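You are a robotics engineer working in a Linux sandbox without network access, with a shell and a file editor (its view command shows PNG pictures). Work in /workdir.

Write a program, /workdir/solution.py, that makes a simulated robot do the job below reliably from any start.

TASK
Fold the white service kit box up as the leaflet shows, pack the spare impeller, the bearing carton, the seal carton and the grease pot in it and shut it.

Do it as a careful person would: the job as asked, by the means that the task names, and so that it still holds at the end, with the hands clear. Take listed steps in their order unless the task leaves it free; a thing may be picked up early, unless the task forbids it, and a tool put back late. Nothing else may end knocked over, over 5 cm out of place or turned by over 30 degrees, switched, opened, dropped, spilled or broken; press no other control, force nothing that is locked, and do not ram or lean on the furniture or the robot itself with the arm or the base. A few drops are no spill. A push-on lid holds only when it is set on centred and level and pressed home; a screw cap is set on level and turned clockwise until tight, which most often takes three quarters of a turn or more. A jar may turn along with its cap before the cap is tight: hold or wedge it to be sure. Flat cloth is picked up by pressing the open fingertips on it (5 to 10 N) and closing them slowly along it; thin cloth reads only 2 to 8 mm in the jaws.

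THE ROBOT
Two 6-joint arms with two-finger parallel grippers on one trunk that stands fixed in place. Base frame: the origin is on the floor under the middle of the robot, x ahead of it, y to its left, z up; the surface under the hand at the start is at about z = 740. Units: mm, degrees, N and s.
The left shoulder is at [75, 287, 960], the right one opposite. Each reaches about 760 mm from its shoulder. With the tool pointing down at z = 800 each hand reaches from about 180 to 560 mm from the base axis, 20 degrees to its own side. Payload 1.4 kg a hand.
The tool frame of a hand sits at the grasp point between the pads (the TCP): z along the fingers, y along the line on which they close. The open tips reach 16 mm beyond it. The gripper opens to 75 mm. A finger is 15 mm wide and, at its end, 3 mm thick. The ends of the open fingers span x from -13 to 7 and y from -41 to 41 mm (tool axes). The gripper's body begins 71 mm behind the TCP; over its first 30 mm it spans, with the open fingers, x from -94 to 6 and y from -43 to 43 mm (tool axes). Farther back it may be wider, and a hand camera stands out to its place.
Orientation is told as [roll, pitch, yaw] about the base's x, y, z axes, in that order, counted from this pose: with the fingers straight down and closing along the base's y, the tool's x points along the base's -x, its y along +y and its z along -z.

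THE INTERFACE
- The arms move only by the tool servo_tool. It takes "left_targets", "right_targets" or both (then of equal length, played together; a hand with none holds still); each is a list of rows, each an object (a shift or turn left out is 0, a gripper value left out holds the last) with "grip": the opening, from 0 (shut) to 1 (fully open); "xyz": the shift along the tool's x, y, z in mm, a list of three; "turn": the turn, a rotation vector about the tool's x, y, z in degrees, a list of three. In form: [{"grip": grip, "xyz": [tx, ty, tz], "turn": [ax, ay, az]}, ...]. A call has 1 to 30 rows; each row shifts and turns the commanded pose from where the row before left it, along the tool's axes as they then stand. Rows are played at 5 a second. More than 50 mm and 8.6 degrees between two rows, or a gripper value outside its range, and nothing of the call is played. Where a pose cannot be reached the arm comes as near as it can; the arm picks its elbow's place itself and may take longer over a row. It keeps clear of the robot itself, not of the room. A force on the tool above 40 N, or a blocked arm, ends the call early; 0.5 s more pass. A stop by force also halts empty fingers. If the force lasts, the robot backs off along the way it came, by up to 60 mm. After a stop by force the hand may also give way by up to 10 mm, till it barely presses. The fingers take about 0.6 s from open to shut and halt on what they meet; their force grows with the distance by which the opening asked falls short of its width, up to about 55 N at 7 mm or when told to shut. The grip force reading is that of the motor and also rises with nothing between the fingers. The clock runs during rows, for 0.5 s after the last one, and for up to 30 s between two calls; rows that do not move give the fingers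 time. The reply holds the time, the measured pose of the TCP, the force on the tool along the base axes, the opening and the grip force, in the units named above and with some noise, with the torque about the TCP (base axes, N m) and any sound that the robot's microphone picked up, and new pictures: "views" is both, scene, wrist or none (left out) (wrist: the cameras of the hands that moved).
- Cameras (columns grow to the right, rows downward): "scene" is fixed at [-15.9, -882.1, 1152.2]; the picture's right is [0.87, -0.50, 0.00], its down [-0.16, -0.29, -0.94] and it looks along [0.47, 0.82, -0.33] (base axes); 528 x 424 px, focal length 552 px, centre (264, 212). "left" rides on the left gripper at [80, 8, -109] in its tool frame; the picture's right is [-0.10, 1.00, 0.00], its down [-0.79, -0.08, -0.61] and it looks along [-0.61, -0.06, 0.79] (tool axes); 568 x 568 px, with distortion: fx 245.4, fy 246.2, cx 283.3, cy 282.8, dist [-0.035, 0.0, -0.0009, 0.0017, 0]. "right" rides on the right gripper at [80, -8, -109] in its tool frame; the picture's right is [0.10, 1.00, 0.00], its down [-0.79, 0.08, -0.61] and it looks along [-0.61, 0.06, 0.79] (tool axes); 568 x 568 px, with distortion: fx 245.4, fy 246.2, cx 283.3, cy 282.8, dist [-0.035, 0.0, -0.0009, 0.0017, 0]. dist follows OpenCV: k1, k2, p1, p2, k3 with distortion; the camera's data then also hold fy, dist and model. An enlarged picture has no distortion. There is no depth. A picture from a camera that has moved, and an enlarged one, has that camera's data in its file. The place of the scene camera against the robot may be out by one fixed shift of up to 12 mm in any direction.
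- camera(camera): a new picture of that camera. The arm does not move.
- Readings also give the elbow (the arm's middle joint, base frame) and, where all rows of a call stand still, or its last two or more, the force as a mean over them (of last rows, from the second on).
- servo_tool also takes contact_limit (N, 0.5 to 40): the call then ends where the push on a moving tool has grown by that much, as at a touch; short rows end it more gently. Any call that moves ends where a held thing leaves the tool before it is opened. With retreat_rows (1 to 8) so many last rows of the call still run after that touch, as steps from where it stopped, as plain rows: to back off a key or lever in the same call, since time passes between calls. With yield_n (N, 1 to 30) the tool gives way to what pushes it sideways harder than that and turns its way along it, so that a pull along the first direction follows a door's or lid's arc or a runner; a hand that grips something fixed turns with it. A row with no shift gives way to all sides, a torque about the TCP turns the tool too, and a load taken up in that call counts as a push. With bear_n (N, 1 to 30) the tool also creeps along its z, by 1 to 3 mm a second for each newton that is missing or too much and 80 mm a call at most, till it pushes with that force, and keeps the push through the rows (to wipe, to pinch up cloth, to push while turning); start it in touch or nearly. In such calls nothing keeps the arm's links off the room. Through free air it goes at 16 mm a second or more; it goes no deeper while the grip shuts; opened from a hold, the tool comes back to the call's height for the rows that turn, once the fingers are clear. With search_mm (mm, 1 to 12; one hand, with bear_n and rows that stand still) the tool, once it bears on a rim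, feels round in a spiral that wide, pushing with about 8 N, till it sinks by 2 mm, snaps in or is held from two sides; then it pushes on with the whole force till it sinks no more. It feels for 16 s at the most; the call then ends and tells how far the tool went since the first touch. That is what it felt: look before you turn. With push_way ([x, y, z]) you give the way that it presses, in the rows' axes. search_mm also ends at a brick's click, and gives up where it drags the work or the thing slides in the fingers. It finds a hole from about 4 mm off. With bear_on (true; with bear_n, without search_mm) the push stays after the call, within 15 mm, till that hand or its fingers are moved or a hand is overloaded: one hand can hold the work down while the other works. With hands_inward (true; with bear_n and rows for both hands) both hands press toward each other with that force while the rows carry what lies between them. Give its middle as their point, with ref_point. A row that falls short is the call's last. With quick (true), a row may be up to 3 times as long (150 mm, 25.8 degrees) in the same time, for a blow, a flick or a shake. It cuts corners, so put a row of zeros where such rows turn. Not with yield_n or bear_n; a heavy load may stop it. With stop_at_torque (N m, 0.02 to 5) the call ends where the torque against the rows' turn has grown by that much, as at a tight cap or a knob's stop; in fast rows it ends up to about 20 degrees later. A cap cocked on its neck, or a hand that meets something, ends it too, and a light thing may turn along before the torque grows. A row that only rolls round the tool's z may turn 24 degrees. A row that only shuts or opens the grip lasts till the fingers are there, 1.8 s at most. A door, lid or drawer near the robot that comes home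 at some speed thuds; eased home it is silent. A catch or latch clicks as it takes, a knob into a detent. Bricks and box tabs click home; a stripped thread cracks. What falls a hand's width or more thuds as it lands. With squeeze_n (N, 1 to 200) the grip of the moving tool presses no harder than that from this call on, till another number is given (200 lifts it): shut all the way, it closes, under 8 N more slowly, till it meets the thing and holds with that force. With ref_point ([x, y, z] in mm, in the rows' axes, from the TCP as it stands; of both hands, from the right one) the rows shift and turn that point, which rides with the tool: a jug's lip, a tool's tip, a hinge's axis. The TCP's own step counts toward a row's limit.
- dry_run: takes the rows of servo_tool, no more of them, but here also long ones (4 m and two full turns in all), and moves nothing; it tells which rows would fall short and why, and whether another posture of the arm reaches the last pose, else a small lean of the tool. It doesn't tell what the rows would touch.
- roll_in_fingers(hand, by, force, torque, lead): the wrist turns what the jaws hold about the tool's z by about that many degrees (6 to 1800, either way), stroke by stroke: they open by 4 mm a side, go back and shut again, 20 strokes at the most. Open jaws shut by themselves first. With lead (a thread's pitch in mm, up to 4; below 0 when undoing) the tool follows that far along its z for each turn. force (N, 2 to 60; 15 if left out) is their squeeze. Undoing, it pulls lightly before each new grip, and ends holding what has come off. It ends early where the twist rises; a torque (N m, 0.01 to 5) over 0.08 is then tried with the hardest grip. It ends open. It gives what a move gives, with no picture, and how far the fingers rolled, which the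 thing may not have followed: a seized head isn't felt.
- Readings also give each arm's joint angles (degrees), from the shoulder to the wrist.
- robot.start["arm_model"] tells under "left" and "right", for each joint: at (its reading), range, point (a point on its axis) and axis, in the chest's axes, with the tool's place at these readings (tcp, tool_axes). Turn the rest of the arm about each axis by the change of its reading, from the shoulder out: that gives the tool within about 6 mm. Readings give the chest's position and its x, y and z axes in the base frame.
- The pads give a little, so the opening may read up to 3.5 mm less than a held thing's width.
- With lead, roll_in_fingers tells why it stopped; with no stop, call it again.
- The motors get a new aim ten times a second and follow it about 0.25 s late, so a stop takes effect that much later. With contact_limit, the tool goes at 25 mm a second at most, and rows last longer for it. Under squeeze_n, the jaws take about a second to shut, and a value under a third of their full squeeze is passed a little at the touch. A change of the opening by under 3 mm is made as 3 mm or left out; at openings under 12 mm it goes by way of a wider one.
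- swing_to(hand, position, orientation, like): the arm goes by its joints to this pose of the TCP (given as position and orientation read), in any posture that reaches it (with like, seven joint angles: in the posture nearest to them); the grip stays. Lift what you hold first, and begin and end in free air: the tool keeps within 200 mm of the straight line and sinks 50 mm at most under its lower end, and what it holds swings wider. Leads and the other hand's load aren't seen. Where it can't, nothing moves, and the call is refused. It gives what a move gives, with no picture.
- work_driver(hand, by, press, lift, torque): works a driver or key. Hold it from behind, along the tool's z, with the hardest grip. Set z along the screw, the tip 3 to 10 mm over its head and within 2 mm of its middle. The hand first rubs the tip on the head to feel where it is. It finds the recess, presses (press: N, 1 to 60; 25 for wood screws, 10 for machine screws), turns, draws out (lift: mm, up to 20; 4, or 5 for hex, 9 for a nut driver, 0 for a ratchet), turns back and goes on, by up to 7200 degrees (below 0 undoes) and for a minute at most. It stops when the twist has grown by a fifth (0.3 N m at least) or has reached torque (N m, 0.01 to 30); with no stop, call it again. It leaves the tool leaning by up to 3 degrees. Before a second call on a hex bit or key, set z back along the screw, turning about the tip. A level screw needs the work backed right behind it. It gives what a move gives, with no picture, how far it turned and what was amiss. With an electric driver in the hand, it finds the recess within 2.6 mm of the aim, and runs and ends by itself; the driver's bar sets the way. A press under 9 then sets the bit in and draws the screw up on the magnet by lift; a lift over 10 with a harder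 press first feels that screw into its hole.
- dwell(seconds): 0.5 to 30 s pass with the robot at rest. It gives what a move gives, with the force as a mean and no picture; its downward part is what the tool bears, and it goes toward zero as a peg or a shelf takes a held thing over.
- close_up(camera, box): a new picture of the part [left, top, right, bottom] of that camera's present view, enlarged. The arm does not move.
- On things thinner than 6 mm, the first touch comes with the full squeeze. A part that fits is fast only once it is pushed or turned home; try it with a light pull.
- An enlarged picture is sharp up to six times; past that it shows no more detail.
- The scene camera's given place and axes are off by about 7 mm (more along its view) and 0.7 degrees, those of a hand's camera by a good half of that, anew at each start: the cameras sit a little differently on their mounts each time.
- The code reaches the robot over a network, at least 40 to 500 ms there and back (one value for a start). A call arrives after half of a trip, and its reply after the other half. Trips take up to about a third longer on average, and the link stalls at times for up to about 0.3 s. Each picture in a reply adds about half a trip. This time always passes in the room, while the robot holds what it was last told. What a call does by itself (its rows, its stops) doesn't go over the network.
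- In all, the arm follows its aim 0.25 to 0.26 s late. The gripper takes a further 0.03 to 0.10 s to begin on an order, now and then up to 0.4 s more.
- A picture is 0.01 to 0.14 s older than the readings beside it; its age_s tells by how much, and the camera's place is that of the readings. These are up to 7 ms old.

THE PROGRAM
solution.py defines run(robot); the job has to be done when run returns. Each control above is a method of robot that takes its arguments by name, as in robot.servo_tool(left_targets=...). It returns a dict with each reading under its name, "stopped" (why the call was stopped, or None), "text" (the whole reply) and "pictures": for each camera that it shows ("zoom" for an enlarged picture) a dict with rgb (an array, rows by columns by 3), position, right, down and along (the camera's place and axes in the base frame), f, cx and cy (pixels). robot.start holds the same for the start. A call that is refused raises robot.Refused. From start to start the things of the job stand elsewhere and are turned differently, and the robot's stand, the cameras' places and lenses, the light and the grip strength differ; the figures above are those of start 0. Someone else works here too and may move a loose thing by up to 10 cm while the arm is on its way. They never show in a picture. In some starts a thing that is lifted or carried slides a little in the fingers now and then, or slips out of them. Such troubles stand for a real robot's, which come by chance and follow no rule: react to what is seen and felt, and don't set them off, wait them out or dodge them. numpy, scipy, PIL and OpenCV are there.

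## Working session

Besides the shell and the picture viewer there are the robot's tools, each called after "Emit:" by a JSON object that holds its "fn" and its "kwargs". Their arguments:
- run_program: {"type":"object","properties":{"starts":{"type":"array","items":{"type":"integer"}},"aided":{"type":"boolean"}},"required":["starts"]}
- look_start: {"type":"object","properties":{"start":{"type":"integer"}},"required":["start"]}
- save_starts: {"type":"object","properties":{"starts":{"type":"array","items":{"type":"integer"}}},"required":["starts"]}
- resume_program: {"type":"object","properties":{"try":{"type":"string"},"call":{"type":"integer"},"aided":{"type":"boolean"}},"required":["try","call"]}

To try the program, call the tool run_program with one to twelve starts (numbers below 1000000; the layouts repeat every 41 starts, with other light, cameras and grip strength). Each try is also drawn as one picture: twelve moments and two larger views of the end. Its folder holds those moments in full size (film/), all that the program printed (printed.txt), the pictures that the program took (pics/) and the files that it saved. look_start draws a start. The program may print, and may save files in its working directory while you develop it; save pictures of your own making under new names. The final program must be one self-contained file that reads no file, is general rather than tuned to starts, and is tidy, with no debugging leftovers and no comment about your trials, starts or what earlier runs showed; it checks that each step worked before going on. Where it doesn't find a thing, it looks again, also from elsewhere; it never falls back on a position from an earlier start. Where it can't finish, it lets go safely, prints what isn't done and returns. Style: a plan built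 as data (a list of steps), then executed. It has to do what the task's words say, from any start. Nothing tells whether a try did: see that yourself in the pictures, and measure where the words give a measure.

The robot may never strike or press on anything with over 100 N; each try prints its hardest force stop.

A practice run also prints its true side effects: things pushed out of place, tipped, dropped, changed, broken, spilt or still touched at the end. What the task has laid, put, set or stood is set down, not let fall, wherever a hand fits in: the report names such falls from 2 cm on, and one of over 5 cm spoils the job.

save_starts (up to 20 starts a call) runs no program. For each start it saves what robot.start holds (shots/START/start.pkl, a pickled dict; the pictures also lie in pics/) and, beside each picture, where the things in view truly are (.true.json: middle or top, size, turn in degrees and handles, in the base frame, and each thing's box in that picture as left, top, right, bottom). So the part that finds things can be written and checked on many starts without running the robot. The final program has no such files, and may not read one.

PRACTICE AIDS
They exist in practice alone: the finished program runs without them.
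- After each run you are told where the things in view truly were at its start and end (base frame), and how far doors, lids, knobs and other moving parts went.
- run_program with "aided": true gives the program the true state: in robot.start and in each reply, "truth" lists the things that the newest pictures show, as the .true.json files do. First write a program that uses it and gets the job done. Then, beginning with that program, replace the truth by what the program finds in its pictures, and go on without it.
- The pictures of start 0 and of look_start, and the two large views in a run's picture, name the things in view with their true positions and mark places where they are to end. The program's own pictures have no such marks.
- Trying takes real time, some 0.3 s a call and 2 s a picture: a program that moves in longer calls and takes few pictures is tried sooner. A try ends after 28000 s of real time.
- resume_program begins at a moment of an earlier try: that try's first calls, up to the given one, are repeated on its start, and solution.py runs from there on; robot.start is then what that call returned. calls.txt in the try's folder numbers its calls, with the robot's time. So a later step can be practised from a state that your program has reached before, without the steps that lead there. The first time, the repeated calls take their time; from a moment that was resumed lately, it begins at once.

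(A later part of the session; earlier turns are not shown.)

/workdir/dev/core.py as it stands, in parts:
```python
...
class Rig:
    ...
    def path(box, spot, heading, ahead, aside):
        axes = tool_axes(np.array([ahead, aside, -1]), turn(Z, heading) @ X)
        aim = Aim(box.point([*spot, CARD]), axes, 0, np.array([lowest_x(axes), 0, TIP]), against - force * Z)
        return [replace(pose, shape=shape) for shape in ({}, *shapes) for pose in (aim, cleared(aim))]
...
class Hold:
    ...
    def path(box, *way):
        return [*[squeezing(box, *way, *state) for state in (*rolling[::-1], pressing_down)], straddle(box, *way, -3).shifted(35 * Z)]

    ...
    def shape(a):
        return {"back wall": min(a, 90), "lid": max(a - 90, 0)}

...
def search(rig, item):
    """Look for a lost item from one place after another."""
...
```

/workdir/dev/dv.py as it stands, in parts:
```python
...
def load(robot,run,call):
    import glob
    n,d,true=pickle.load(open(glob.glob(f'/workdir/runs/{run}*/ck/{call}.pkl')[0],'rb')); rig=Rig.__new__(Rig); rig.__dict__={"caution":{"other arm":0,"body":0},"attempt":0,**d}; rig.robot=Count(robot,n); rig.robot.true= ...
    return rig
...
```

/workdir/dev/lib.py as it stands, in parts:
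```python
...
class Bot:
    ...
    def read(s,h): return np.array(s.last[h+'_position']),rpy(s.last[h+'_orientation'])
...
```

```bash
cd /workdir; bash dev/seg 099_start88 619 700 170 | head -48; echo; bash dev/seg 099_start89 611 720 170 | grep -v " travel .*w75/0$" | head -60
```

```text
SEEN 619 t1421 s0.82 RFE=90/94 @391,31,-176 d-6,-6,-1
STEP 619 pack the grease pot
ITEM 621 grea r off1 @453,-451,740 d-14,-7 y-40 tilt0
622sh r@-35,484,24 e4,4,-4 F1,0,-1 w75/0
623sh r@-34,483,-3 e6,3,-3 F0,2,-4 w75/0
624sh r@-34,483,-3 e6,4,-3 F-2,3,-4 w75/0
625sh r@-35,485,-3 e4,6,-3 F0,0,-3 w44/16
626sh r@-40,487,41 e0,7,1 F0,0,1 w44/16 gre470,-444,793,11,0
627tr r@-97,512,121 e0,0,0 F0,0,-0 w32/0 gre583,-469,749,100,180
631tr r@-44,30,81 e0,0,-2 F4,2,0 w32/0
SAYS 631 pack the grease pot: the grease pot is not in the fingers
632le r@-43,32,79 e1,2,-2 F3,4,-0 w23/0
633le r@-43,33,77 e0,1,-2 F4,2,-0 w37/0
634le r@-69,11,133 e-26,-21,-5 r-4,6,-1 F-2,-3,2 w37/0
SEEN 637 t1458 s0.85 RFE=90/94 @391,31,-176 d-4,-5,-1
SAYS 652 pack the grease pot: the grease pot was not found
653le l@59,-432,224 e-2,-2,2 F-1,-1,0 w75/0 r@111,472,227 e-1,2,3 F1,-1,0 w75/0
654le r@111,471,228 e0,-1,1 F-1,-1,1 w75/0
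655le r@122,463,284 e-1,2,-0 F0,0,2 w75/0
656le l@57,-435,223 e-1,-2,-2 F-1,-1,2 w75/0
657le l@71,-425,283 e0,-2,1 F0,0,1 w75/0
SEEN 661 t1497 s0.84 RFE=90/94 @391,31,-176 d-6,-6,-1
SAYS 676 pack the grease pot: the grease pot was not found
677le l@61,-440,226 e-1,-5,3 F0,-1,0 w75/0 r@117,473,226 e2,2,3 F0,-1,-0 w75/0
678le l@61,-445,230 e0,-5,3 F0,0,1 w75/0
679le l@74,-432,285 e1,-3,1 F1,0,1 w75/0
680le r@119,473,228 e2,0,3 F1,1,0 w75/0
681le r@128,464,285 e0,3,3 F0,-1,1 w75/0
SEEN 685 t1536 s0.83 RFE=90/94 @391,31,-176 d-6,-6,-1
SAYS 700 pack the grease pot: the grease pot was not found

SEEN 611 t1270 s0.83 WT=84/92 @394,20,-176 d-10,1,1
STEP 611 pack the grease pot
ITEM 613 grea r off9 @575,-478,740 d-5,0 y-39 tilt0
ITEM 615 grea r off5 @570,-475,740 d-10,3 y-39 tilt0
616sh r@-144,508,22 e1,-2,-6 F-2,1,-1 w75/0
617sh r@-143,508,-3 e2,-2,-3 F-2,1,-6 w75/0
618sh r@-143,508,-3 e2,-2,-3 F-3,2,-6 w75/0
619sh r@-146,509,-2 e0,-1,-2 F-1,1,-4 w44/16
620sh r@-145,508,37 e0,-2,-3 F0,0,1 w44/16 gre579,-475,787,-51,1
621tr r@57,487,38 e-3,-2,-2 F3,-1,1 w44/17 gre375,-471,787,-111,1
622se r@59,488,11 e-2,-1,-1 F-1,0,-0 w44/17 gre374,-471,760,-112,0
623se r@64,486,-1 e4,-3,-1 F-1,2,-9 w44/17 gre368,-469,749,-111,0
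624se r@64,486,-1 e4,-3,-1 F-1,1,-7 w44/16
625se r@64,486,-1 e4,-3,-1 F-1,2,-6 w58/0
626se r@59,489,40 e-2,-1,0 F0,0,1 w59/0
ITEM 627 grea r off4 @362,-468,740 d-7,2 y21 tilt0
SEEN 630 t1306 s0.83 WT=84/92 @394,20,-176 d-9,1,1
ITEM 632 grea r off1 @363,-469,740 d-6,1 y21 tilt0
633sh r@62,486,26 e0,-1,-2 F0,0,-1 w75/0
634sh r@62,486,-2 e1,-1,-2 F-1,0,-5 w75/0
635sh r@62,485,-2 e0,-1,-2 F-1,0,-7 w75/0
636sh r@61,486,-2 e0,-1,-2 F-1,0,-5 w44/17
637sh r@61,486,38 e0,-1,-2 F-1,0,2 w44/17 gre371,-470,789,-111,0
638tr r@5,643,196 e0,0,0 F0,1,0 w35/0 gre462,-583,763,-95,90
643tr r@-43,28,79 e1,-2,-4 F0,-1,-0 w35/0
SAYS 643 pack the grease pot: the grease pot is not in the fingers
644le r@-41,27,79 e1,-2,-0 F-4,-3,0 w23/0
645le r@-40,26,78 e1,-1,-1 F-2,-4,-1 w37/0
646le r@-59,11,118 e-17,-15,-18 r-3,3,-1 F-1,-1,0 w37/0
SEEN 650 t1348 s0.81 WT=84/92 @394,20,-176 d-9,1,1
  choose ('right', ((84.9), 315, 40))
660tr r@-57,611,75 e-2,-1,-1 F3,-1,0 w0/46
661to r@-7,602,76 e-4,-1,-0 F0,-1,2 w0/45 gre438,-586,762,-76,90
ITEM 661 grea r none @423,-579,740 d-15,7 y-14 tilt90
  choose ('right', ((103.5), 315, 40))
664tr r@-32,603,76 e0,2,0 F3,-2,1 w0/42
665to r@17,609,76 e-3,-1,0 F0,0,1 w0/42 gre416,-592,762,-76,90
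ITEM 665 grea r none @401,-592,740 d-15,0 y-14 tilt90
  choose ('right', ((283.9), 270, 40))
668tr r@60,618,77 e0,1,1 F1,-2,-0 w0/45
669to r@6,611,75 e-1,2,-1 F-1,0,1 w0/45 gre445,-585,762,-76,90
ITEM 669 grea r none @440,-584,740 d-5,1 y-14 tilt90
  choose ('right', ((103.9), 315, 40))
673tr r@-41,601,75 e-2,0,-1 F2,-1,0 w0/45
674to r@9,611,76 e-5,1,-0 F0,0,1 w0/46 gre424,-592,762,-76,90
ITEM 674 grea r none @408,-591,740 d-16,1 y-14 tilt90
  choose ('right', ((104.4), 315, 40))
677tr r@-18,609,74 e-1,3,-2 F1,-1,0 w0/43
678to r@30,616,76 e-5,1,0 F0,0,1 w0/44 gre402,-600,762,-76,90
ITEM 678 grea r none @387,-599,740 d-15,1 y-14 tilt90
  choose ('right', ((-75.8), 270, 40))
681tr r@86,626,76 e-2,0,-0 F2,-1,0 w0/41
682to r@32,618,74 e-4,1,-2 F0,1,1 w0/41 gre419,-596,763,-76,90
ITEM 682 grea r none @413,-594,740 d-6,2 y-14 tilt90
  choose ('right', ((284.1), 270, 40))
685tr r@55,622,75 e-3,1,-1 F2,-2,0 w0/45
686to r@3,615,74 e-3,2,-2 F-1,-1,2 w0/45 gre450,-588,762,-75,90
ITEM 686 grea r none @442,-588,740 d-8,0 y-15 tilt90
SAYS 686 pack the grease pot: the grease pot can't be made out
687le l@-3,-362,223 e-3,-1,-0 F-2,1,1 w75/0 r@0,617,73 e-3,2,-1 F-2,1,-0 w0/45
```

```bash
cd /workdir; cat src/p5_packing.py
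```

```text
# --------------------------------------------------------------------------- keeping track of things

def survey(rig):
    """Find the blank, the bench and the items, and learn the errors of the arms and cameras."""
    views = list(rig.first.values())
    find_blank(rig, views)
    rig.bench = find_bench(views, rig.box)
    for hand in HANDS:
        s, middle, fingers = side_of(hand), rig.box.point([0, 30, 0]), []
        out = unit((middle - shoulder(hand)) * [1, 1, 0])
        near = middle - out * max((middle - shoulder(hand)) @ out - 400, 30) + 110 * Z
        aims = [Aim(np.array([350, -380.0 * s, 950]), turn(Z, -5 * s) @ DOWN @ turn(Y, -25), FULL_OPENING)]
        for heading, pitch, roll, back in ((0, 10, 0, 40), (-60, 25, 20, -10), (60, 25, -25, 20), (0, 40, 0, 30), (80, 15, 25, -20)):
            axes = turn(cross(out, Z), pitch) @ turn(out, roll * s) @ tool_axes(-Z, turn(Z, heading * s) @ -out)
            aims.append(Aim(near - out * back, axes, FULL_OPENING))
        for aim in aims:
            if min(rig.margins(hand, [aim], rig.box).values()) > 3:
                rig.approach(hand, aim)
                fingers.append(rig.view(hand, FINGER_WINDOW))
                views.append(rig.view(hand))
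                rig.belief.see_box(views[-1])
        rig.park(hand)
        rig.belief.see_fingers(fingers + [rig.view(hand, FINGER_WINDOW)])
    views += look_round(rig)
    for view in views:
        view.eye, view.axes = rig.belief.camera(*view.source, rig.belief.x)
    rig.bench = find_bench(views, rig.box)
    spot_items(rig, views)


def find_blank(rig, views):
    """Try the flat blank either way round; if neither fits, look from the watch posts too."""
    for _ in range(2):
        fits = []
        for yaw in (0, 180):
            belief = deepcopy(rig.belief)
            belief.x[PLACE] = next(find_box(views, Box((420, 0, yaw), 0 * rig.box.angles), np.arange(yaw - 90, yaw + 90, 6)))
            belief.nudged(15, 3)
            fits.append((sum(belief.see_box(copy(view)) or 0 for view in views) / len(views), belief))
        share, belief = max(fits, key=lambda fit: fit[0])
        rig.belief.x[PLACE] = belief.x[PLACE]
        if share > 0.55:
            rig.belief = belief
            for view in views:
                view.eye, view.axes = belief.camera(*view.source, belief.x)
            return
        rig.bench = find_bench(views, rig.box)
        views = look_round(rig)
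    raise Trouble("the blank was not found")


def park_both(rig, ahead=0):
    for hand in sorted(HANDS, key=lambda hand: -rig.aim[hand].p[2]):
        rig.park(hand, ahead)


def look_round(rig, ahead=0):
    """Whole pictures from both watch posts and from the fixed camera."""
    park_both(rig, ahead)
    return [rig.view(camera) for camera in (*HANDS, "scene")]


def inspect(rig, likely):
    """Measure the box from both watch posts; `likely` gives the creases that may have moved and their likely angles."""
    former = deepcopy(rig.belief)
    for name, angle in likely.items():
        rig.belief.expect(name, angle, 20)
    rig.belief.nudged(5, 2)
    try:
        rig.belief = measure_box(rig, former.box, list(likely))
    except Trouble:
        rig.belief = former
        raise
    for item in rig.items:
        if item.inside is not None:
            item.place = rig.box.point(item.inside)


def box_guesses(rig):
    """Places at which the box may lie: where it should, then farther and farther afield, at last as seen from elsewhere."""
    box = rig.box
    yield box.place
    for reach, count, ahead in ((60, 1, 0), (220, 3, 0), (220, 3, 100)):
        places = find_box(look_round(rig, ahead), box, box.place[2] + np.arange(-1, 1.01, 20 / reach) * reach / 4, reach)
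        yield from islice((place for place in places if rig.bench.leaflet_room(Box(place, box.angles).corners()).min() > -20), count)


def measure_box(rig, before, unsure):
    """The belief that fits the box best; the longer it has been sought, the less is asked of the fit."""
    park_both(rig)
    best = 0.0, None
    for k, place in enumerate(box_guesses(rig)):
        belief = deepcopy(rig.belief)
        belief.x[PLACE] = place
        corners = np.r_[belief.box.corners(), Box(place, before.angles).corners()]
        views = [rig.close_view(hand, corners, 20) for hand in HANDS]
        best = max(best, fit_box(belief, views, before, unsure), key=lambda fit: fit[0])
        if best[0] > 0.7 - 0.03 * k:
            return best[1]
    raise Trouble("the box can't be made out")


def fit_box(belief, views, before, unsure):
    """Find the box's place by its sure parts, then the unsure creases; returns the share of rim found and the belief.

    If that moves the box, the creases are sought once more from its new place."""
    for _ in range(3):
        trial = deepcopy(belief)
        if unsure:
            rough = deepcopy(belief)
            for view in views:
                rough.see_box(view, unsure)
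            box = rough.box
            box = find_shape(views, [box, box.folded({name: before.angle(name) for name in unsure})], unsure)
            trial.x[PLACE] = box.place
            for name in unsure:
                trial.expect(name, box.angle(name), 2)
        start = trial.box
        share = np.mean([trial.see_box(view) or 0 for view in views])
        if norm(trial.box.corners(["base"]) - start.corners(["base"])).max() < 3:
            break
        belief.x[PLACE] = trial.x[PLACE]
    return share, trial


def spot_items(rig, views):
    """Find the items that are lost, or whose places these views show bare."""
    for item in rig.items:
        if item.place is None or (bare_table(views, item.top(0.5)).mean() > 0.7
                                  and max(view.at(view.mask(item.colour), item.top(0.5)).mean() for view in views) < 0.2):
            place = find_item(views, item, rig.bench, rig.box)
            if place is not None:
                item.settle(place + Z * CARD * (rig.box.distances(place[None] + CARD * Z).min() < 2), rig.box)


def search(rig, item):
    """Look for a lost item from one place after another."""
    views = look_round(rig)
    posts = [(hand, x, y, heading) for x, y, heading in ((350, 380, 5), (400, 130, -30), (300, 450, 40)) for hand in HANDS]
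    for hand, x, y, heading in posts:
        spot_items(rig, views)
        if item.place is not None:
            return
        s = side_of(hand)
        with suppress(Trouble):
            rig.approach(hand, Aim(np.array([x, -s * y, 960.0]), turn(Z, -s * heading) @ DOWN @ turn(Y, -20), FULL_OPENING))
            views.append(rig.view(hand))
    raise Trouble(f"the {item.name} was not found")


# --------------------------------------------------------------------------- handling the items

SLOTS = list(product((-44, 44), (-32, 30)))     # where the items go: clear of the wings and the flap


def gripping(item, place, heading, pitch, opening, **rest):
    """The fingertips stand on either side of an item, level with its underside."""
    axes = turn(Z, heading) @ DOWN @ turn(Y, -pitch)
    return Aim(place, axes, opening, np.array([lowest_x(axes), 0, TIP]), item=item, **rest)


def taking(item):
    def path(box, heading, pitch):
        low = gripping(item, item.place, heading, pitch, FULL_OPENING)
        return [low.backed(55).shifted(-12 * low.axes[:, 0]), low.shifted(28 * Z), low]
    return path


def setting(item):
    def path(box, spot, heading, pitch):
        low = gripping(item, np.array(spot), heading, pitch, item.width, bite=12)
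        loose = replace(low, opening=min(item.width + 14, FULL_OPENING), bite=0)
        height = 40 + 40 * (spot[2] > TABLE + 1)
        return [low.shifted(height * Z), low, loose, loose.shifted(height * Z)]
    return path


def sight_item(rig, hand, item):
    """Measure an item's place in a close picture; returns by how much it was off, or None if it doesn't lie there."""
    view = rig.close_view(hand, item.corners(), 45)
    seen = fit_item(view, item)
    if seen is None:
        if item.missed and (standing := fit_item(view, replace(item, on_edge=True))):
            return item.settle(topple(rig, standing), rig.box)
        if item.inside is not None and view.at(view.mask("card") & ~view.mask(item.colour), item.top(0.5)).mean() < 0.5:
            return 0        # the tray hides a part of it
        return item.lose()
    shift, turned = seen.place - item.place, item.square * ((seen.yaw - item.yaw + 45) % 90 - 45)
    item.settle(seen.place, rig.box)
    item.yaw += turned
    return norm(shift) + abs(turned) / 2


def topple(rig, item):
    """Ease an item that stands on its edge over onto its face; returns where it comes to lie."""
    def landing(yaw):
        return item.place + turn(Z, yaw) @ Y * (item.width + item.height) / 2

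    def path(box, yaw, heading, pitch):
        way, top = turn(Z, yaw) @ Y, gripping(item, item.place + (item.width - 9) * Z, heading, pitch, 0)
        return [top.shifted(way * by + height * Z) for by, height in ((-35, 40), (-35, 0), (item.height, 0), (item.height, 40))]

    yaws = [yaw for yaw in (item.yaw, item.yaw + 180) if landing(yaw)[0] > rig.bench.edge + 15]
    hand, way = rig.choose(path, product(yaws, range(0, 360, 45), (0, 20, 40)))
    aims = path(rig.box, *way)
    rig.approach(hand, aims[0])
    rig.go(hand, *aims[1:], step=6)
    return landing(way[0])


def plan_shift(rig, item, spots, headings, pitches):
    """The hand, and its ways to take an item and to set it down; a carton is best taken square on."""
    options = []
    for skews in ((0,), (-12, 12), (-24, 24)) if item.square else ((-30, 0, 30),):
        grips = [item.yaw + quarter + skew for quarter in range(0, 360, 90) for skew in skews]
        for hand, pitch in product(HANDS, pitches):
            takes = rig.rank(taking(item), product(grips, [pitch]), [hand])
            sets = takes and rig.rank(setting(item), product(spots, headings, [pitch]), [hand])
            if sets:
                score = soft_min([takes[0].score, sets[0].score, 14]) - abs(pitch) / 15 - item.square * skews[-1] / 3
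                options.append((score, hand, takes[0].way, sets[0].way))
    if not options:
        raise OutOfReach(f"the {item.name} can't be reached")
    return max(options, key=lambda option: option[0])[1:]


def check_grip(rig, hand, item):
    if abs(rig.opening(hand) - item.width) > 8:
        raise Trouble(f"the {item.name} is not in the fingers")


def shift_item(rig, item, spots, headings, pitches):
    """Take an item and set it down at one of these spots."""
    for _ in range(7):
        if item.place is None:
            search(rig, item)
        hand, (heading, pitch), (spot, *way) = plan_shift(rig, item, spots, headings, pitches)
        rig.approach(hand, taking(item)(rig.box, heading, pitch)[0])
        yaw, off = item.yaw, sight_item(rig, hand, item)
        if off is not None and off < 9:
            break
    else:
        raise Trouble(f"the {item.name} can't be made out")
    _, over, low = taking(item)(rig.box, heading + item.yaw - yaw, pitch)
    rig.go(hand, over, step=15, rest=1)
    rig.go(hand, low.shifted(4 * Z), replace(low, force=-1.5 * Z), step=6, rest=1)
    rise = rig.where(hand)[2] - low.p[2]
    if rise > 13:
        raise Trouble(f"a finger landed on the {item.name}")
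    low = low.shifted(max(rise + 0.5, 0) * Z)
    rig.go(hand, low, rest=1)
    rig.held[hand] = held = replace(low, opening=item.width, bite=12)
    rig.go(hand, held, rest=5, squeeze_n=20)
    rig.go(hand, held.shifted(40 * Z), step=10, rest=1)
    check_grip(rig, hand, item)
    box, spot = rig.box, np.array(spot)
    rig.approach(hand, setting(item)(box, spot, *way)[0])
    check_grip(rig, hand, item)
    if spot[2] > TABLE + 1:
        rig.look(hand)
        spot = rig.box.point(box.local(spot))
    set_down(rig, hand, spot, *way)


def set_down(rig, hand, spot, heading, pitch):
    """Lower the held item until it bears on what is under it, then let go."""
    item = rig.held[hand].item
    above, low, loose, clear = setting(item)(rig.box, spot, heading, pitch)
    rig.go(hand, above, low.shifted(12 * Z), step=10, rest=1)
    rig.go(hand, replace(low, force=-3 * Z), step=4, rest=2)
    rise = max(rig.where(hand)[2] - low.p[2], 0) * Z
    rig.go(hand, low.shifted(rise), rest=1)
    rig.go(hand, loose.shifted(rise), rest=3, squeeze_n=200)
    del rig.held[hand]
    item.settle(low.p, rig.box)
    item.yaw, item.missed = heading, ()
    rig.go(hand, clear, step=12, rest=1)
    sight_item(rig, hand, item)


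def set_aside(rig, item, places):
    """Put an item on a bare spot that the box, at any of these places, leaves free."""
    spots = rig.bench.spots
    others = [thing.distances(spots) - 75 for thing in rig.items if thing is not item and thing.place is not None]
    free = np.min([Box(place, rig.box.angles).distances(spots).min(0) - 115 for place in places] + others, 0) > 0
    spots = spots[free & (abs(spots[:, 1]) > 380) & (spots[:, 1] * item.place[1] > 0)]
    spots = spots[np.argsort(norm(abs(spots[:, :2]) - [380, 450]))[:4]]
    shift_item(rig, item, list(map(tuple, spots)), range(-90, 91, 30), (-18, 0, 15, 30, 45))


def rake(rig, item, distance=130):
    """Draw an item nearer that lies too far for a grip: the arm reaches out flat and the fingertips press on its top."""
    def path(box, heading, dip, roll):
        out = turn(Z, heading) @ X
        axes = tool_axes(out * cosd(dip) - Z * sind(dip), -Z) @ turn(Z, roll)
        top = Aim(item.place + item.height * Z + 5 * out, axes, 0, np.array([lowest_x(axes), 0, TIP]), -3.5 * Z - 1.2 * out, item=item)
        drawn = top.shifted(-distance * out)
        return [top.eased().shifted(40 * Z - 30 * out), top, drawn, drawn.eased().shifted(50 * Z)]

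    hand, way = rig.choose(path, product(range(-30, 31, 10), (20, 27, 35), (-90, -75, -60, 60, 75, 90)))
    rig.approach(hand, path(rig.box, *way)[0])
    if sight_item(rig, hand, item) is None:
        raise Trouble(f"the {item.name} can't be made out")
    _, top, drawn, clear = path(rig.box, *way)
    rig.land({hand: top})
    start = rig.where(hand)
    rig.go(hand, drawn, step=8, rest=2)
    item.place = item.place + (rig.where(hand) - start) * [1, 1, 0]
    rig.go(hand, rig.here(hand), clear, step=15)


def packed(item):
    return item.inside is not None and abs(item.inside[:2] - SLOTS).max(1).min() < 13


def pack(rig, item):
    """Put an item in a free corner of the tray, after first fetching it nearer if need be."""
    if item.place is None:
        search(rig, item)
    box = rig.box
    spots = [box.point([*slot, CARD]) for slot in SLOTS]
    spots = [tuple(spot) for spot in spots
             if all(thing is item or thing.place is None or thing.distances(spot) > item.width / 2 + 3 for thing in rig.items)]
    own_row = [spot for spot in spots if (spot[1] - box.origin[1]) * item.place[1] > 0]
    for choice in (own_row, spots):
        with suppress(OutOfReach):
            return shift_item(rig, item, choice, box.place[2] + np.arange(0, 360, 90 if item.square else 30), (0, 15))
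    for fetch in (partial(set_aside, places=[box.place]), rake):
        with suppress(OutOfReach):
            return fetch(rig, item)
    item.lose()
    raise Trouble(f"the {item.name} is out of reach")
```

```bash
cd /workdir; sed -n '/^class Item/,/^KIT/p' src/p1_geometry.py; sed -n '/^KIT/,+2p' src/p1_geometry.py; sed -n '/^def find_item/,$p' src/p2_sight.py; sed -n '/def mask/,/def /p' src/p2_sight.py | head -40; sed -n '/def raised/,$p' src/p3_motion.py | sed -n '1,/def park/p'
```

```text
class Item:
    """A thing to pack. Its coloured part reaches from `foot` up to its top."""
    name: str
    colour: str
    width: float
    height: float
    square: bool
    foot: float = 0.0
    place: np.ndarray = None    # the middle of its underside
    yaw: float = 0.0
    inside: np.ndarray = None   # its place in the box's frame, while it lies in the tray
    missed: tuple = ()          # places at which it was sought in vain
    on_edge: bool = False

    def settle(self, place, box):
        in_tray = box.angle("front wall") > 80 and (abs(box.local(place)[:2]) < PANEL["base"].outline.max(0)).all()
        self.place, self.inside = place, box.local(place) if in_tray else None

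    def lose(self):
        self.missed += () if self.place is None else (self.place,)
        self.place = self.inside = None

    def top(self, share):
        """Points on its top, at this share of the way from the middle to the rim."""
        return self.place + (self.corners()[1::2] - self.place) * [share, share, 1]

    def corners(self):
        """Points that span its coloured part."""
        count, radius = (4, self.width / 2 ** 0.5) if self.square else (24, self.width / 2)
        points = np.array([(radius * cosd(a), radius * sind(a), z) for a in 45 + np.arange(count) * 360 / count for z in (self.foot, self.height)])
        if self.on_edge:
            points = points[:, [0, 2, 1]] + [0, -self.height / 2, self.width / 2]
        return self.place + points @ turn(Z, self.yaw).T

    def distances(self, points):
        x, y, z = parts((points - self.place) @ turn(Z, self.yaw))
        aside = np.maximum(abs(x), abs(y)) if self.square else np.hypot(x, y)
        return np.maximum(aside - self.width / 2, z - self.height)


KIT = [Item("impeller", "black", 54, 18, False), Item("bearing carton", "green", 50, 17, True),
KIT = [Item("impeller", "black", 54, 18, False), Item("bearing carton", "green", 50, 17, True),
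       Item("seal carton", "orange", 42, 19, True), Item("grease pot", "red", 45, 18, False, foot=13)]

def find_item(views, item, bench, box):
    """Where the views agree on a patch of the item's colour and size on table or card, or None."""
    cell = 4
    points = grid(np.arange(bench.edge - 60, 900, cell), np.arange(-700, 701, cell), TABLE + (item.foot + item.height) / 2)
    distance = norm(grid(range(-14, 15), range(-14, 15), 0)) * cell
    disc, ring = (part / part.sum() for part in (distance < 0.45 * item.width, abs(distance - item.width / 2 - 22) < 6))
    scores = 0
    for view in views:
        own, table, card = (view.at(view.mask(colour) & ~view.arms, points).astype(np.float32) for colour in (item.colour, "table", "card"))
        patch = np.maximum(cv2.filter2D(own, -1, disc - 1.5 * ring), 0)
        scores += patch * cv2.filter2D(table + card, -1, ring) - 0.5 * cv2.filter2D(table, -1, disc)
    borne = (points[..., 0] > bench.edge) | (abs(box.local(points)[..., :2]) < PANEL["base"].outline.max(0)).all(-1)
    hopeful = (scores > 0.15) & borne & (bench.leaflet_room(points) > 0)
    points, scores = points[hopeful], scores[hopeful]
    standing = [box.corners([name])[:, 2].max() > TABLE + 12 for name in INDEX]
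    scores[(box.distances(points)[standing] < 0.4 * item.width).any(0)] *= 0.1      # shadows lie there
    for place in item.missed:
        scores[norm(points - place) < 30] *= 0.3
    return points[scores.argmax()] * [1, 1, 0] + TABLE * Z if len(points) else None


def fit_item(view, item):
    """Fit an item's outline to a patch of its colour near where it should be; None if that fails."""
    view, scale = copy(view), view.focal[0] / norm(item.place - view.eye)
    ring = item.place + np.array([(45 * cosd(a), 45 * sind(a), 0) for a in range(0, 360, 5)])
    shade = (tints(view.rgb) - view.table * [1, 1, 0]) @ [-1, 1, 1]
    around = np.percentile(view.at(shade, ring), 60)
    for lighter in (0.2, -0.05, 0.45, 0.7) if item.colour == "black" else (0.2,):       # black is told from what lies round it
        view.table, view.masks = np.r_[view.table[:2], around + lighter], {}
        patch = (view.mask(item.colour) & ~view.arms).astype(np.uint8)
        patch = cv2.morphologyEx(patch, cv2.MORPH_OPEN, np.ones((int(scale) + 1,) * 2))
        for gap in (10, 2):
            count, labels, stats, middles = cv2.connectedComponentsWithStats(cv2.dilate(patch, np.ones((int(gap * scale),) * 2)))
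            off = norm(middles - view.project(item.place + Z * item.height / 2)) / scale
            near = [k for k in range(1, count) if off[k] < 45 and stats[k, cv2.CC_STAT_AREA] > ((10 + gap) * scale) ** 2]
            for group in [near] * (len(near) > 1) + near:
                seen = fit_outline(view, item, np.argwhere(np.isin(labels, group) & (patch > 0))[:, ::-1])
                if seen is not None:
                    return seen
    return None


def fit_outline(view, item, pixels):
    """The item as it has to lie for its outline to wrap these pixels, or None if it can't."""
    scale, ways = view.focal[0] / norm(item.place - view.eye), np.array([(cosd(a), sind(a)) for a in range(0, 360, 10)])
    extents = (pixels @ ways.T).max(0)

    def placed(x):
        return replace(item, place=np.array([x[0], x[1], item.place[2]]), yaw=x[2])

    def misses(x):
        return ((view.project(placed(x).corners()) @ ways.T).max(0) - extents) / scale - x[3]

    middle, yaws = view.on_level(pixels.mean(0), item.corners()[:, 2].mean())[0], range(1, 180 if item.on_edge else 90, 30)
    fit = min((least_squares(misses, [*middle[:2], yaw, 0], loss="soft_l1") for yaw in yaws), key=lambda fit: fit.cost)
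    return placed(fit.x) if abs(fit.x[3]) < 3.5 and np.std(fit.fun) < 2.5 else None


@dataclass
class Rims:
    """Points of the panels' rims that a picture should show."""
    index: np.ndarray
    points: np.ndarray
    out: np.ndarray         # the way off the panel
    along: np.ndarray
    thickness: np.ndarray   # of the cut face as seen, mm
    lit: np.ndarray         # whether the panel's face looks up, and so is brighter than all beside it


def visible_rims(view, box, chosen):
    """Those of the chosen rim points at which the shade should change."""
    index = np.flatnonzero(chosen)
    panels, cut = RIM_PANEL[index], RIM_CUT[index]
    turns = box.turns[panels]
    points, out = apply(turns, RIM[index]) + box.shifts[panels], apply(turns, RIM_NORMAL[index])
    inner = np.sign(((view.eye - box.shifts) * box.turns[:, :, 2]).sum(1))[:, None]
    faces = box.turns[:, :, 2] * inner
    points = points + (faces[panels] - out * inner[panels] * ~cut[:, None]) * CARD / 2
    sight, distance = unit(view.eye - points), norm(view.eye - points)
    facing, thickness = (sight * faces[panels]).sum(1), np.maximum((sight * out).sum(1), 0) * CARD * cut
    seen = view.shows(points, 8) & (facing > 0.17) & ~view.at(view.arms, points)
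    seen &= box.hits(view.eye, points - 2 * out).min(0) > 1 - 2 / distance
    behind = box.hits(view.eye, points + 3.5 * unit(out - sight * (sight * out).sum(1)[:, None]))
    unlike = np.isinf(behind.min(0)) | (abs(faces[behind.argmin(0), 2] - faces[panels, 2]) > 0.5)
    seen &= unlike | (thickness * view.focal[0] / distance > 0.9) | (cut & (panels == 0))
    return Rims(*(a[seen] for a in (index, points, out, cross(turns[:, :, 2], out), thickness, faces[panels, 2] > 0.8)))


def rim_steps(view, rims, reach):
    """Look across each rim for the change of shade: pixel normal, offset of the change and whether there is one.

    The picture gets darker where a cut face begins, or brighter where it ends."""
    pixels = view.project(rims.points)
    tangent = unit(view.project(rims.points + rims.along) - pixels)
    normal = tangent[:, ::-1] * [1, -1]
    normal *= np.sign(((view.project(rims.points + rims.out) - pixels) * normal).sum(1))[:, None]
    span = int(np.ceil(reach.max())) + 2
    offsets = np.arange(-2 * span, 2 * span + 1) / 2

    def drops(skip):
        spots = pixels[:, None] + normal[:, None] * (offsets + skip[:, None])[..., None]
        red = np.mean([map_coordinates(view.red, parts(spots + way * tangent[:, None])[::-1], order=1, mode="nearest") for way in (-1.5, 0, 1.5)], 0)
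        return (red[:, :-4] - red[:, 4:]) / (np.maximum(red[:, :-4], red[:, 4:]) + 20), red[:, :-4]

    (darker, inner), (beyond, _) = drops(0 * rims.thickness), drops(rims.thickness * view.focal[0] / norm(rims.points - view.eye))
    step = np.where(rims.lit[:, None], darker * (inner > 0.55 * view.bright), np.maximum(darker, 0) - np.minimum(beyond, 0))
    offsets = offsets[2:-2]
    best = (np.minimum(step, 0.3 + 0.1 * step) * np.exp(-(offsets / reach[:, None]) ** 2)
            * (abs(offsets) <= reach[:, None])).argmax(1)
    rows = np.arange(len(best))
    for _ in range(2):
        best = np.clip(best, 1, len(offsets) - 2)
        best = best - 1 + np.stack([step[rows, best + k] for k in (-1, 0, 1)]).argmax(0)
    best = np.clip(best, 1, len(offsets) - 2)
    a, b, c = (step[rows, best + k] for k in (-1, 0, 1))
    return normal, offsets[best] + np.clip(0.25 * (a - c) / (a - 2 * b + c - 1e-6), -0.5, 0.5), b > np.where(rims.lit, 0.1, 0.07)


def moved_rims(creases):
    return MOVED_BY[:, [INDEX[name] for name in creases]].any(1)[RIM_PANEL]


def rim_score(views, box, creases):
    """How well the rims that these creases move match the pictures."""
    score = 0.0
    for view in views:
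        rims = visible_rims(view, box, moved_rims(creases))
        if len(rims.index):
            reach = np.maximum(2, 2.2 * view.focal[0] / norm(rims.points - view.eye))
            _, offset, found = rim_steps(view, rims, reach)
            score += (found * np.clip(1.1 - 0.5 * (offset / reach) ** 2, 0, 1) - 0.45).sum()
            score -= (view.at(view.mask("table"), rims.points - 6 * rims.out) * np.where(rims.lit, 1, 0.3)).sum()
    return score


def find_shape(views, boxes, creases):
    """Starting from each of these shapes, turn crease after crease to where the most rim shows.

    A crease is also turned against its parent's, which shifts the panels beyond it without turning them."""
    moves = []
    for turns in (np.arange(-120, 121, 3), np.arange(-6, 6.1, 1.5)):
        for name in sorted(creases, key=INDEX.get):
            parent = PANEL[name].parent
            moves.append(({name: 1}, turns))
            if parent in creases and PANEL[name].axis @ PANEL[parent].axis > 0.9 and min(PANEL[name].width, PANEL[parent].width) > 20:
                moves.append(({parent: -1, name: 1}, np.arange(-12, 12.1, 1.5)))
    found = []
    for start in boxes:
        def score(bent, names):
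            return rim_score(views, bent, names) - np.minimum(((bent.angles - start.angles) / 10) ** 2, 7).sum()
        box = start
        for senses, turns in moves:
            shapes = ({name: box.angle(name) + sense * by for name, sense in senses.items()} for by in turns)
            shapes = (shape for shape in shapes if all((-50 if "ear" in name else -22) < angle < 122 for name, angle in shape.items()))
            box = max([box, *map(box.folded, shapes)], key=lambda bent: score(bent, senses))
        found.append((score(box, creases), box))
    return max(found, key=lambda entry: entry[0])[1]


ARM_SPREAD = [0.6, 0.7, 0.8, 1.8, 1.5, 2.8,     # joint offsets, degrees
              2, 2, 2, 0.4, 0.6,                # shift and tilt of the shoulder
              3, 3, 3.5, 0.3, 0.3, 0.3]         # shift and turn of the camera on its mount
SLOT = {"left": slice(0, 17), "right": slice(17, 34), "scene": slice(34, 40)}
PLACE, ANGLES = slice(40, 43), slice(43, 43 + len(PANELS))
SHOULDER_TILT = -0.9                            # degrees about y
FINGER_WINDOW = (170, 130, 400, 360)            # where a hand's camera shows its fingertips
SILHOUETTE_TIP = np.array([3.7, FULL_OPENING / 2 + 2.5, TIP])


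class Belief:
    """A Kalman filter over the errors of the arms and cameras and the state of the box."""

    def __init__(self):
        self.x = np.zeros(ANGLES.stop)
        self.x[[SLOT[hand].start + 10 for hand in HANDS]] = SHOULDER_TILT
        self.cov = np.diag(np.r_[ARM_SPREAD * 2, [9] * 3, [0.7] * 3, [8, 8, 3], [0.03] * len(PANELS)] ** 2)

    @property
    def box(self):
        return Box(self.x[PLACE], self.x[ANGLES])

    def loosen(self, index, value, spread):
        if value is not None:
            self.x[index] = value
        self.cov[index, :] = self.cov[:, index] = 0
        self.cov[index, index] = spread ** 2

    def expect(self, name, angle, spread):
        self.loosen(ANGLES.start + INDEX[name], angle, spread)

    def nudged(self, shift, yaw):
        """The box may have slid by about this much."""
        self.cov[PLACE, PLACE] += np.diag([shift, shift, yaw]) ** 2

    def true_capsules(self, hand, q, opening):
        """The room that an arm fills when its links stand at the angles q, offsets aside."""
        errors = self.x[SLOT[hand]]
        segments = arm_capsules(hand, q + errors[:6], opening) - shoulder(hand)
        return shoulder(hand) + errors[6:9] + segments @ spin([*errors[9:11], 0]).T

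    def true_pose(self, hand, q, x=None):
        """Where the tool is when the links stand at the angles q, offsets aside."""
        errors = (self.x if x is None else x)[SLOT[hand]]
        p, axes = chain(hand, q + errors[:6])[:2]
        tilt = spin([*errors[9:11], 0])
        return shoulder(hand) + errors[6:9] + tilt @ (p - shoulder(hand)), tilt @ axes

    def link_angles(self, hand, p, axes):
        """The inverse of true_pose."""
        errors = self.x[SLOT[hand]]
        tilt = spin([*errors[9:11], 0])
        return joints_for(hand, shoulder(hand) + (p - shoulder(hand) - errors[6:9]) @ tilt, tilt.T @ axes) - errors[:6]

    def camera(self, name, q, mount, x):
        """A camera's true place and axes; mount is its stated pose on the tool or in the room."""
        errors = x[SLOT[name]][-6:]
        p, axes = (np.zeros(3), np.eye(3)) if name == "scene" else self.true_pose(name, q, x)
        return p + axes @ (mount[0] + errors[:3]), axes @ spin(errors[3:]) @ mount[1]

    def absorb(self, jacobian, prior, change, information):
        """Take in a fit whose parameters had this prior covariance and moved by `change`."""
        gain = self.cov @ jacobian.T
        self.x += gain @ np.linalg.solve(prior, change)
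        self.cov -= gain @ np.linalg.solve(np.eye(len(prior)) + information @ prior, information) @ gain.T
        self.cov = (self.cov + self.cov.T) / 2

    def see_fingers(self, views):
        """The two open fingertips, which stay dark in a hand's own pictures whatever lies behind, tell how its camera sits."""
        local = copy(views[0])
        hand, _, mount = local.source
        dark = np.mean([view.rgb.max(2) < 100 for view in views], 0) > 0.7
        labels = cv2.connectedComponents(cv2.morphologyEx(dark.astype(np.uint8), cv2.MORPH_OPEN, np.ones((5, 5))))[1]

        def pixels(x):
            errors = x[SLOT[hand]][-6:]
            local.eye, local.axes = mount[0] + errors[:3], spin(errors[3:]) @ mount[1]
            return local.project(SILHOUETTE_TIP * [[1, -1, 1], [1, 1, 1]]).ravel()

        found, middle = [], local.size[0] // 2
        for half, left in ((labels[:, :middle], 0), (labels[:, middle:], middle)):
            root = half[-5][half[-5] > 0]
            if not len(root):
                return False
            rows, columns = np.nonzero(half == np.bincount(root).argmax())
            found += [columns[rows <= rows.min() + 4].mean() + left, rows.min() - 0.5]
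        miss = found - pixels(self.x)
        jacobian = np.array([pixels(self.x + 0.01 * e) - pixels(self.x) for e in np.eye(len(self.x))]).T * 100
        total = jacobian @ self.cov @ jacobian.T + np.eye(4) * 1.5 ** 2
        if miss @ np.linalg.solve(total, miss) > 25:
            return False
        gain = self.cov @ jacobian.T @ np.linalg.inv(total)
        self.x += gain @ miss
        self.cov -= gain @ jacobian @ self.cov
        return True

    def see_box(self, view, unsure=()):
        """Fit the box's rims to a picture, but for those that unsure creases move.

        Returns the share of them that was found, or None if hardly any is in view."""
        name, q, mount = view.source
        eye, axes = self.camera(name, q, mount, self.x)
        jacobian = np.zeros((9 + len(PANELS), len(self.x)))
        jacobian[6:, PLACE.start:] = np.eye(3 + len(PANELS))
        for i in range(SLOT[name].start, SLOT[name].stop):
            moved = self.camera(name, q, mount, self.x + 0.01 * np.eye(len(self.x))[i])
            jacobian[:6, i] = np.r_[moved[0] - eye, rotvec(moved[1] @ axes.T)] * 100
        noise = np.r_[[0.5] * 3, [0.12] * 3, [0.02] * 3, [0.02] * len(PANELS)] ** 2
        prior = jacobian @ self.cov @ jacobian.T + np.diag(noise)
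        start = np.r_[np.zeros(6), self.x[PLACE.start:]]
        y, spread, inverse = start.copy(), prior, np.linalg.inv(prior)
        for share in (0.3, 0.4, 0.5, 0.6, 1, 1, 1):
            view.eye, view.axes = eye + y[:3], spin(y[3:6]) @ axes
            box = Box(y[6:9], y[9:])
            rims = visible_rims(view, box, ~moved_rims(unsure))
            index, points = rims.index, rims.points
            if len(index) < 12:
                return None
            pixels = view.project(points)
            gradient = np.stack([view.project(points + 0.1 * e) - pixels for e in np.eye(3)], -1) * 10
            motion = np.einsum("nij,nkj->nki", gradient, self.rim_motion(view, box, index, points))
            tangent = unit(view.project(points + rims.along) - pixels)
            across = np.einsum("nki,ni->nk", motion, tangent[:, ::-1] * [1, -1])
            doubt = np.sqrt(np.einsum("nk,kl,nl->n", across, spread, across))
            scale = np.maximum(norm(gradient[:, 0]), 1)
            normal, offset, found = rim_steps(view, rims, np.clip(2.5 * doubt + 1.5 * scale, 3, 45))
            across = np.einsum("nki,ni->nk", motion, normal)
            sigma = scale * np.where(RIM_CUT[index], np.where(rims.lit, 0.9, 1.4), 2.5)
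            move = np.zeros(len(y))
            for width in (3, 1.5, 0.8, 0.5, 0.4):
                miss = (offset - across @ move) / (0.5 * sigma + 0.5 * doubt * max(width - 0.5, 0))
                weight = found / sigma ** 2 / (1 + miss ** 2) ** 2
                information = across.T @ (across * weight[:, None])
                move = np.linalg.solve(information + inverse, across.T @ (weight * offset) + inverse @ (start - y))
            y += move
            spread = (1 - share) ** 2 * spread + np.linalg.inv(information + inverse)
        good = found & (abs(offset - across @ move) < 0.9 * sigma)
        worth = np.where(RIM_CUT[index], 1, 0.25)       # a crease shows only where the light falls well
        if worth @ good >= max(10, 0.45 * worth.sum()):
            self.absorb(jacobian, prior, y - start, information)
        return worth @ good / worth.sum() if worth.sum() > 15 else None

    @staticmethod
    def rim_motion(view, box, index, points):
        """How rim points move against the camera with each parameter of the fit."""
        count, degree = len(points), np.pi / 180
        hinges = np.array([box.point(panel.hinge, panel.name) for panel in PANELS])
        axes = np.array([box.way(panel.axis, panel.name) for panel in PANELS])
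        return np.concatenate([
            np.broadcast_to(-np.eye(3), (count, 3, 3)),
            -cross(np.eye(3)[None], (points - view.eye)[:, None]) * degree,
            np.broadcast_to(np.eye(3)[:2], (count, 2, 3)),
            cross(Z, points - box.origin)[:, None] * degree,
            cross(axes[None], points[:, None] - hinges) * degree * MOVED_BY[RIM_PANEL[index]][..., None]], 1)
    def mask(self, colour):
        if colour not in self.masks:
            shades = tints(cv2.GaussianBlur(self.rgb, (0, 0), 0.8)) - self.table
            self.masks.update({name: test(*parts(shades)) for name, test in COLOURS.items()})
        return self.masks[colour]

    def at(self, image, points):
        def raised(q, by):
            p, axes = chain(hand, q)[:2]
            return np.clip(joints_for(hand, p + by * Z, axes), LIMITS[:, 0] + 5, LIMITS[:, 1] - 5)

        if clear(start, goal):
            return [start, goal]
        random = np.random.default_rng(0)
        for attempt in range(150):
            lift, scatter = (30, 70, 120, 180)[attempt % 4], min(attempt // 4, 6) * np.array([4, 2, 2, 4, 4, 6])
            path = [start] + [raised(q + random.normal(size=6) * scatter, lift) for q in (start, goal)] + [goal]
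            if all(clear(a, b) for a, b in zip(path, path[1:])):
                return path
        raise Trouble(f"no free way for the {hand} arm")

    def travel(self, hand, aim):
        """Go to an aim through free air."""
        offsets = self.belief.x[SLOT[hand]][:6]
        if hand in self.adrift:
            self.forget_command(hand)
            with suppress(self.robot.Refused):
                self.reply = self.robot.swing_to(hand=hand, position=self.reply[hand + "_position"],
                                                 orientation=self.reply[hand + "_orientation"])
            self.adrift.discard(hand)
        start, goal = (np.clip(self.belief.link_angles(hand, a.tcp, a.axes), *LIMITS.T) for a in (self.aim[hand], aim))
        path = self.route(hand, start + offsets, goal + offsets, aim.opening)
        aims = []
        for a, b in zip(path, path[1:]):
            count = int(abs(b - a).max() / 5) + 1
            for k in range(1, count + 1):
                p, axes = self.belief.true_pose(hand, a + (b - a) * k / count - offsets)
                aims.append(replace(aim, p=p + axes @ aim.at, axes=axes))
        self.go(hand, *aims[:-1], aims[-1].toward(aim, 1), step=45, swing=8, rest=1)

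    def park(self, hand, ahead=0):
```

```bash
cd /workdir; python3 - <<'E'
import re,glob
for d in sorted(x for a in ('08[0-9]','09[019]') for x in glob.glob(f'runs/{a}_start*')):
    try: L=open(d+'/log.txt').read().split('\n')
    except: continue
    for i,l in enumerate(L):
        if 'not in the fingers' in l or 'left the tool' in l and 'ODD' in l and 0:
            j=i-1
            while j>0 and not re.search(r'shift_ite.* w(4\d|5\d)/(1\d|2\d)',L[j]): j-=1
            seq=[]
            for m in L[j:i]:
                a=re.match(r'\d+ (\w+) .@(\S+) .* w(\d+)/(\d+)(.*)',m)
                if a: seq.append(f"{a[1][:2]} z{a[2].split(',')[2]} w{a[3]} {' '.join(re.findall('(?:imp|bea|sea|gre)[-0-9,]+',a[5]))}")
            print(d[5:],' | '.join(seq)[:170])
E
```

```text
087_start10 sh z33 w50 bea602,360,784,130,1 | tr z36 w50 bea350,462,784,-179,1 | se z8 w50 bea351,463,756,-179,1 | se z1 w50 bea347,462,749,-179,1 | se z0 w50  | se z1 w64  | se z40 
087_start25 tr z212 w75  | tr z109 w75  | tr z110 w75  | tr z109 w75  | tr z112 w75  | tr z109 w75  | tr z262 w75  | tr z214 w75  | tr z109 w75  | tr z110 w75  | tr z110 w75  | tr z1
090_start46 sh z38 w44 gre528,-463,789,-80,0 | tr z43 w34 gre418,-515,749,-90,0 | tr z261 w75  | tr z40 w34 
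091_start56 sh z34 w42 sea669,-127,787,16,1 | tr z65 w30 sea648,-167,749,0,0 | tr z258 w75  | tr z38 w30 
099_start88 sh z41 w44 gre470,-444,793,11,0 | tr z121 w32 gre583,-469,749,100,180 | tr z260 w75  | tr z81 w32 
099_start89 sh z38 w44 gre371,-470,789,-111,0 | tr z196 w35 gre462,-583,763,-95,90 | tr z260 w75  | tr z79 w35 
```

```bash
cd /workdir; ls runs/099_start88/pics | awk -F_ '$1>=655 && $1<=720' | grep png | tr '\n' ' '; grep -n -A8 "^COLOURS" src/p2_sight.py; python3 - <<'E'
import sys,json,glob; sys.path.insert(0,'/workdir/dev')
import numpy as np,cv2
fs=[f for f in sorted(glob.glob('runs/099_start88/pics/*.png')) if 'zoom' not in f][-14:]
out=[]
for f in fs:
    j=json.load(open(f[:-4]+'.json')); im=cv2.imread(f)
    p=np.array([583,-469,749])-np.array(j['position']); z=p@j['along']
    if z<=0: continue
    u,v=j['cx']+j['f']*(p@j['right'])/z, j['cy']+j['f']*(p@j['down'])/z
    if 0<u<im.shape[1] and 0<v<im.shape[0]:
        out.append(cv2.resize(cv2.getRectSubPix(im,(90,90),(u,v)),(225,225),interpolation=cv2.INTER_CUBIC)); print(f,int(z))
cv2.imwrite('/tmp/m.png',np.hstack(out[:6]))
E
```

```text
655_zoom.png 663_right.png 669_zoom.png 672_zoom.png 673_zoom.png 675_zoom.png 690_zoom.png 691_zoom.png 692_left.png 693_right.png 694_scene.png 696_left.png 698_right.png 700_left.png 702_right.png 704_left.png 706_right.png 714_zoom.png 715_zoom.png 716_left.png 717_right.png 718_scene.png 720_left.png 44:COLOURS = {     # tests on a pixel's tints, counted from those of the table
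45-    "table": lambda red, blue, light: (abs(red) < 0.08) & (abs(blue) < 0.08) & (abs(light + 0.12) < 0.58),
46-    "card": lambda red, blue, light: (abs(red - 0.17) < 0.15) & (abs(blue + 0.19) < 0.17) & (red - blue > 0.15) & (light > -0.2),
47-    "black": lambda red, blue, light: (light + blue - red < -0.75) & (abs(red - 0.1) < 0.25) & (blue > -0.4),
48-    "green": lambda red, blue, light: (red < -0.2) & (blue < -0.25),
49-    "orange": lambda red, blue, light: (red > 0.4) & (blue < -0.5),
50-    "red": lambda red, blue, light: (red > 0.5) & (blue > -0.4)}
51-
52-
runs/099_start88/pics/842_right.png 449
runs/099_start88/pics/844_left.png 675
runs/099_start88/pics/850_right.png 457
runs/099_start88/pics/860_left.png 885
runs/099_start88/pics/861_right.png 369
runs/099_start88/pics/862_scene.png 1436
runs/099_start88/pics/866_right.png 450
runs/099_start88/pics/868_left.png 675
runs/099_start88/pics/874_right.png 458
```

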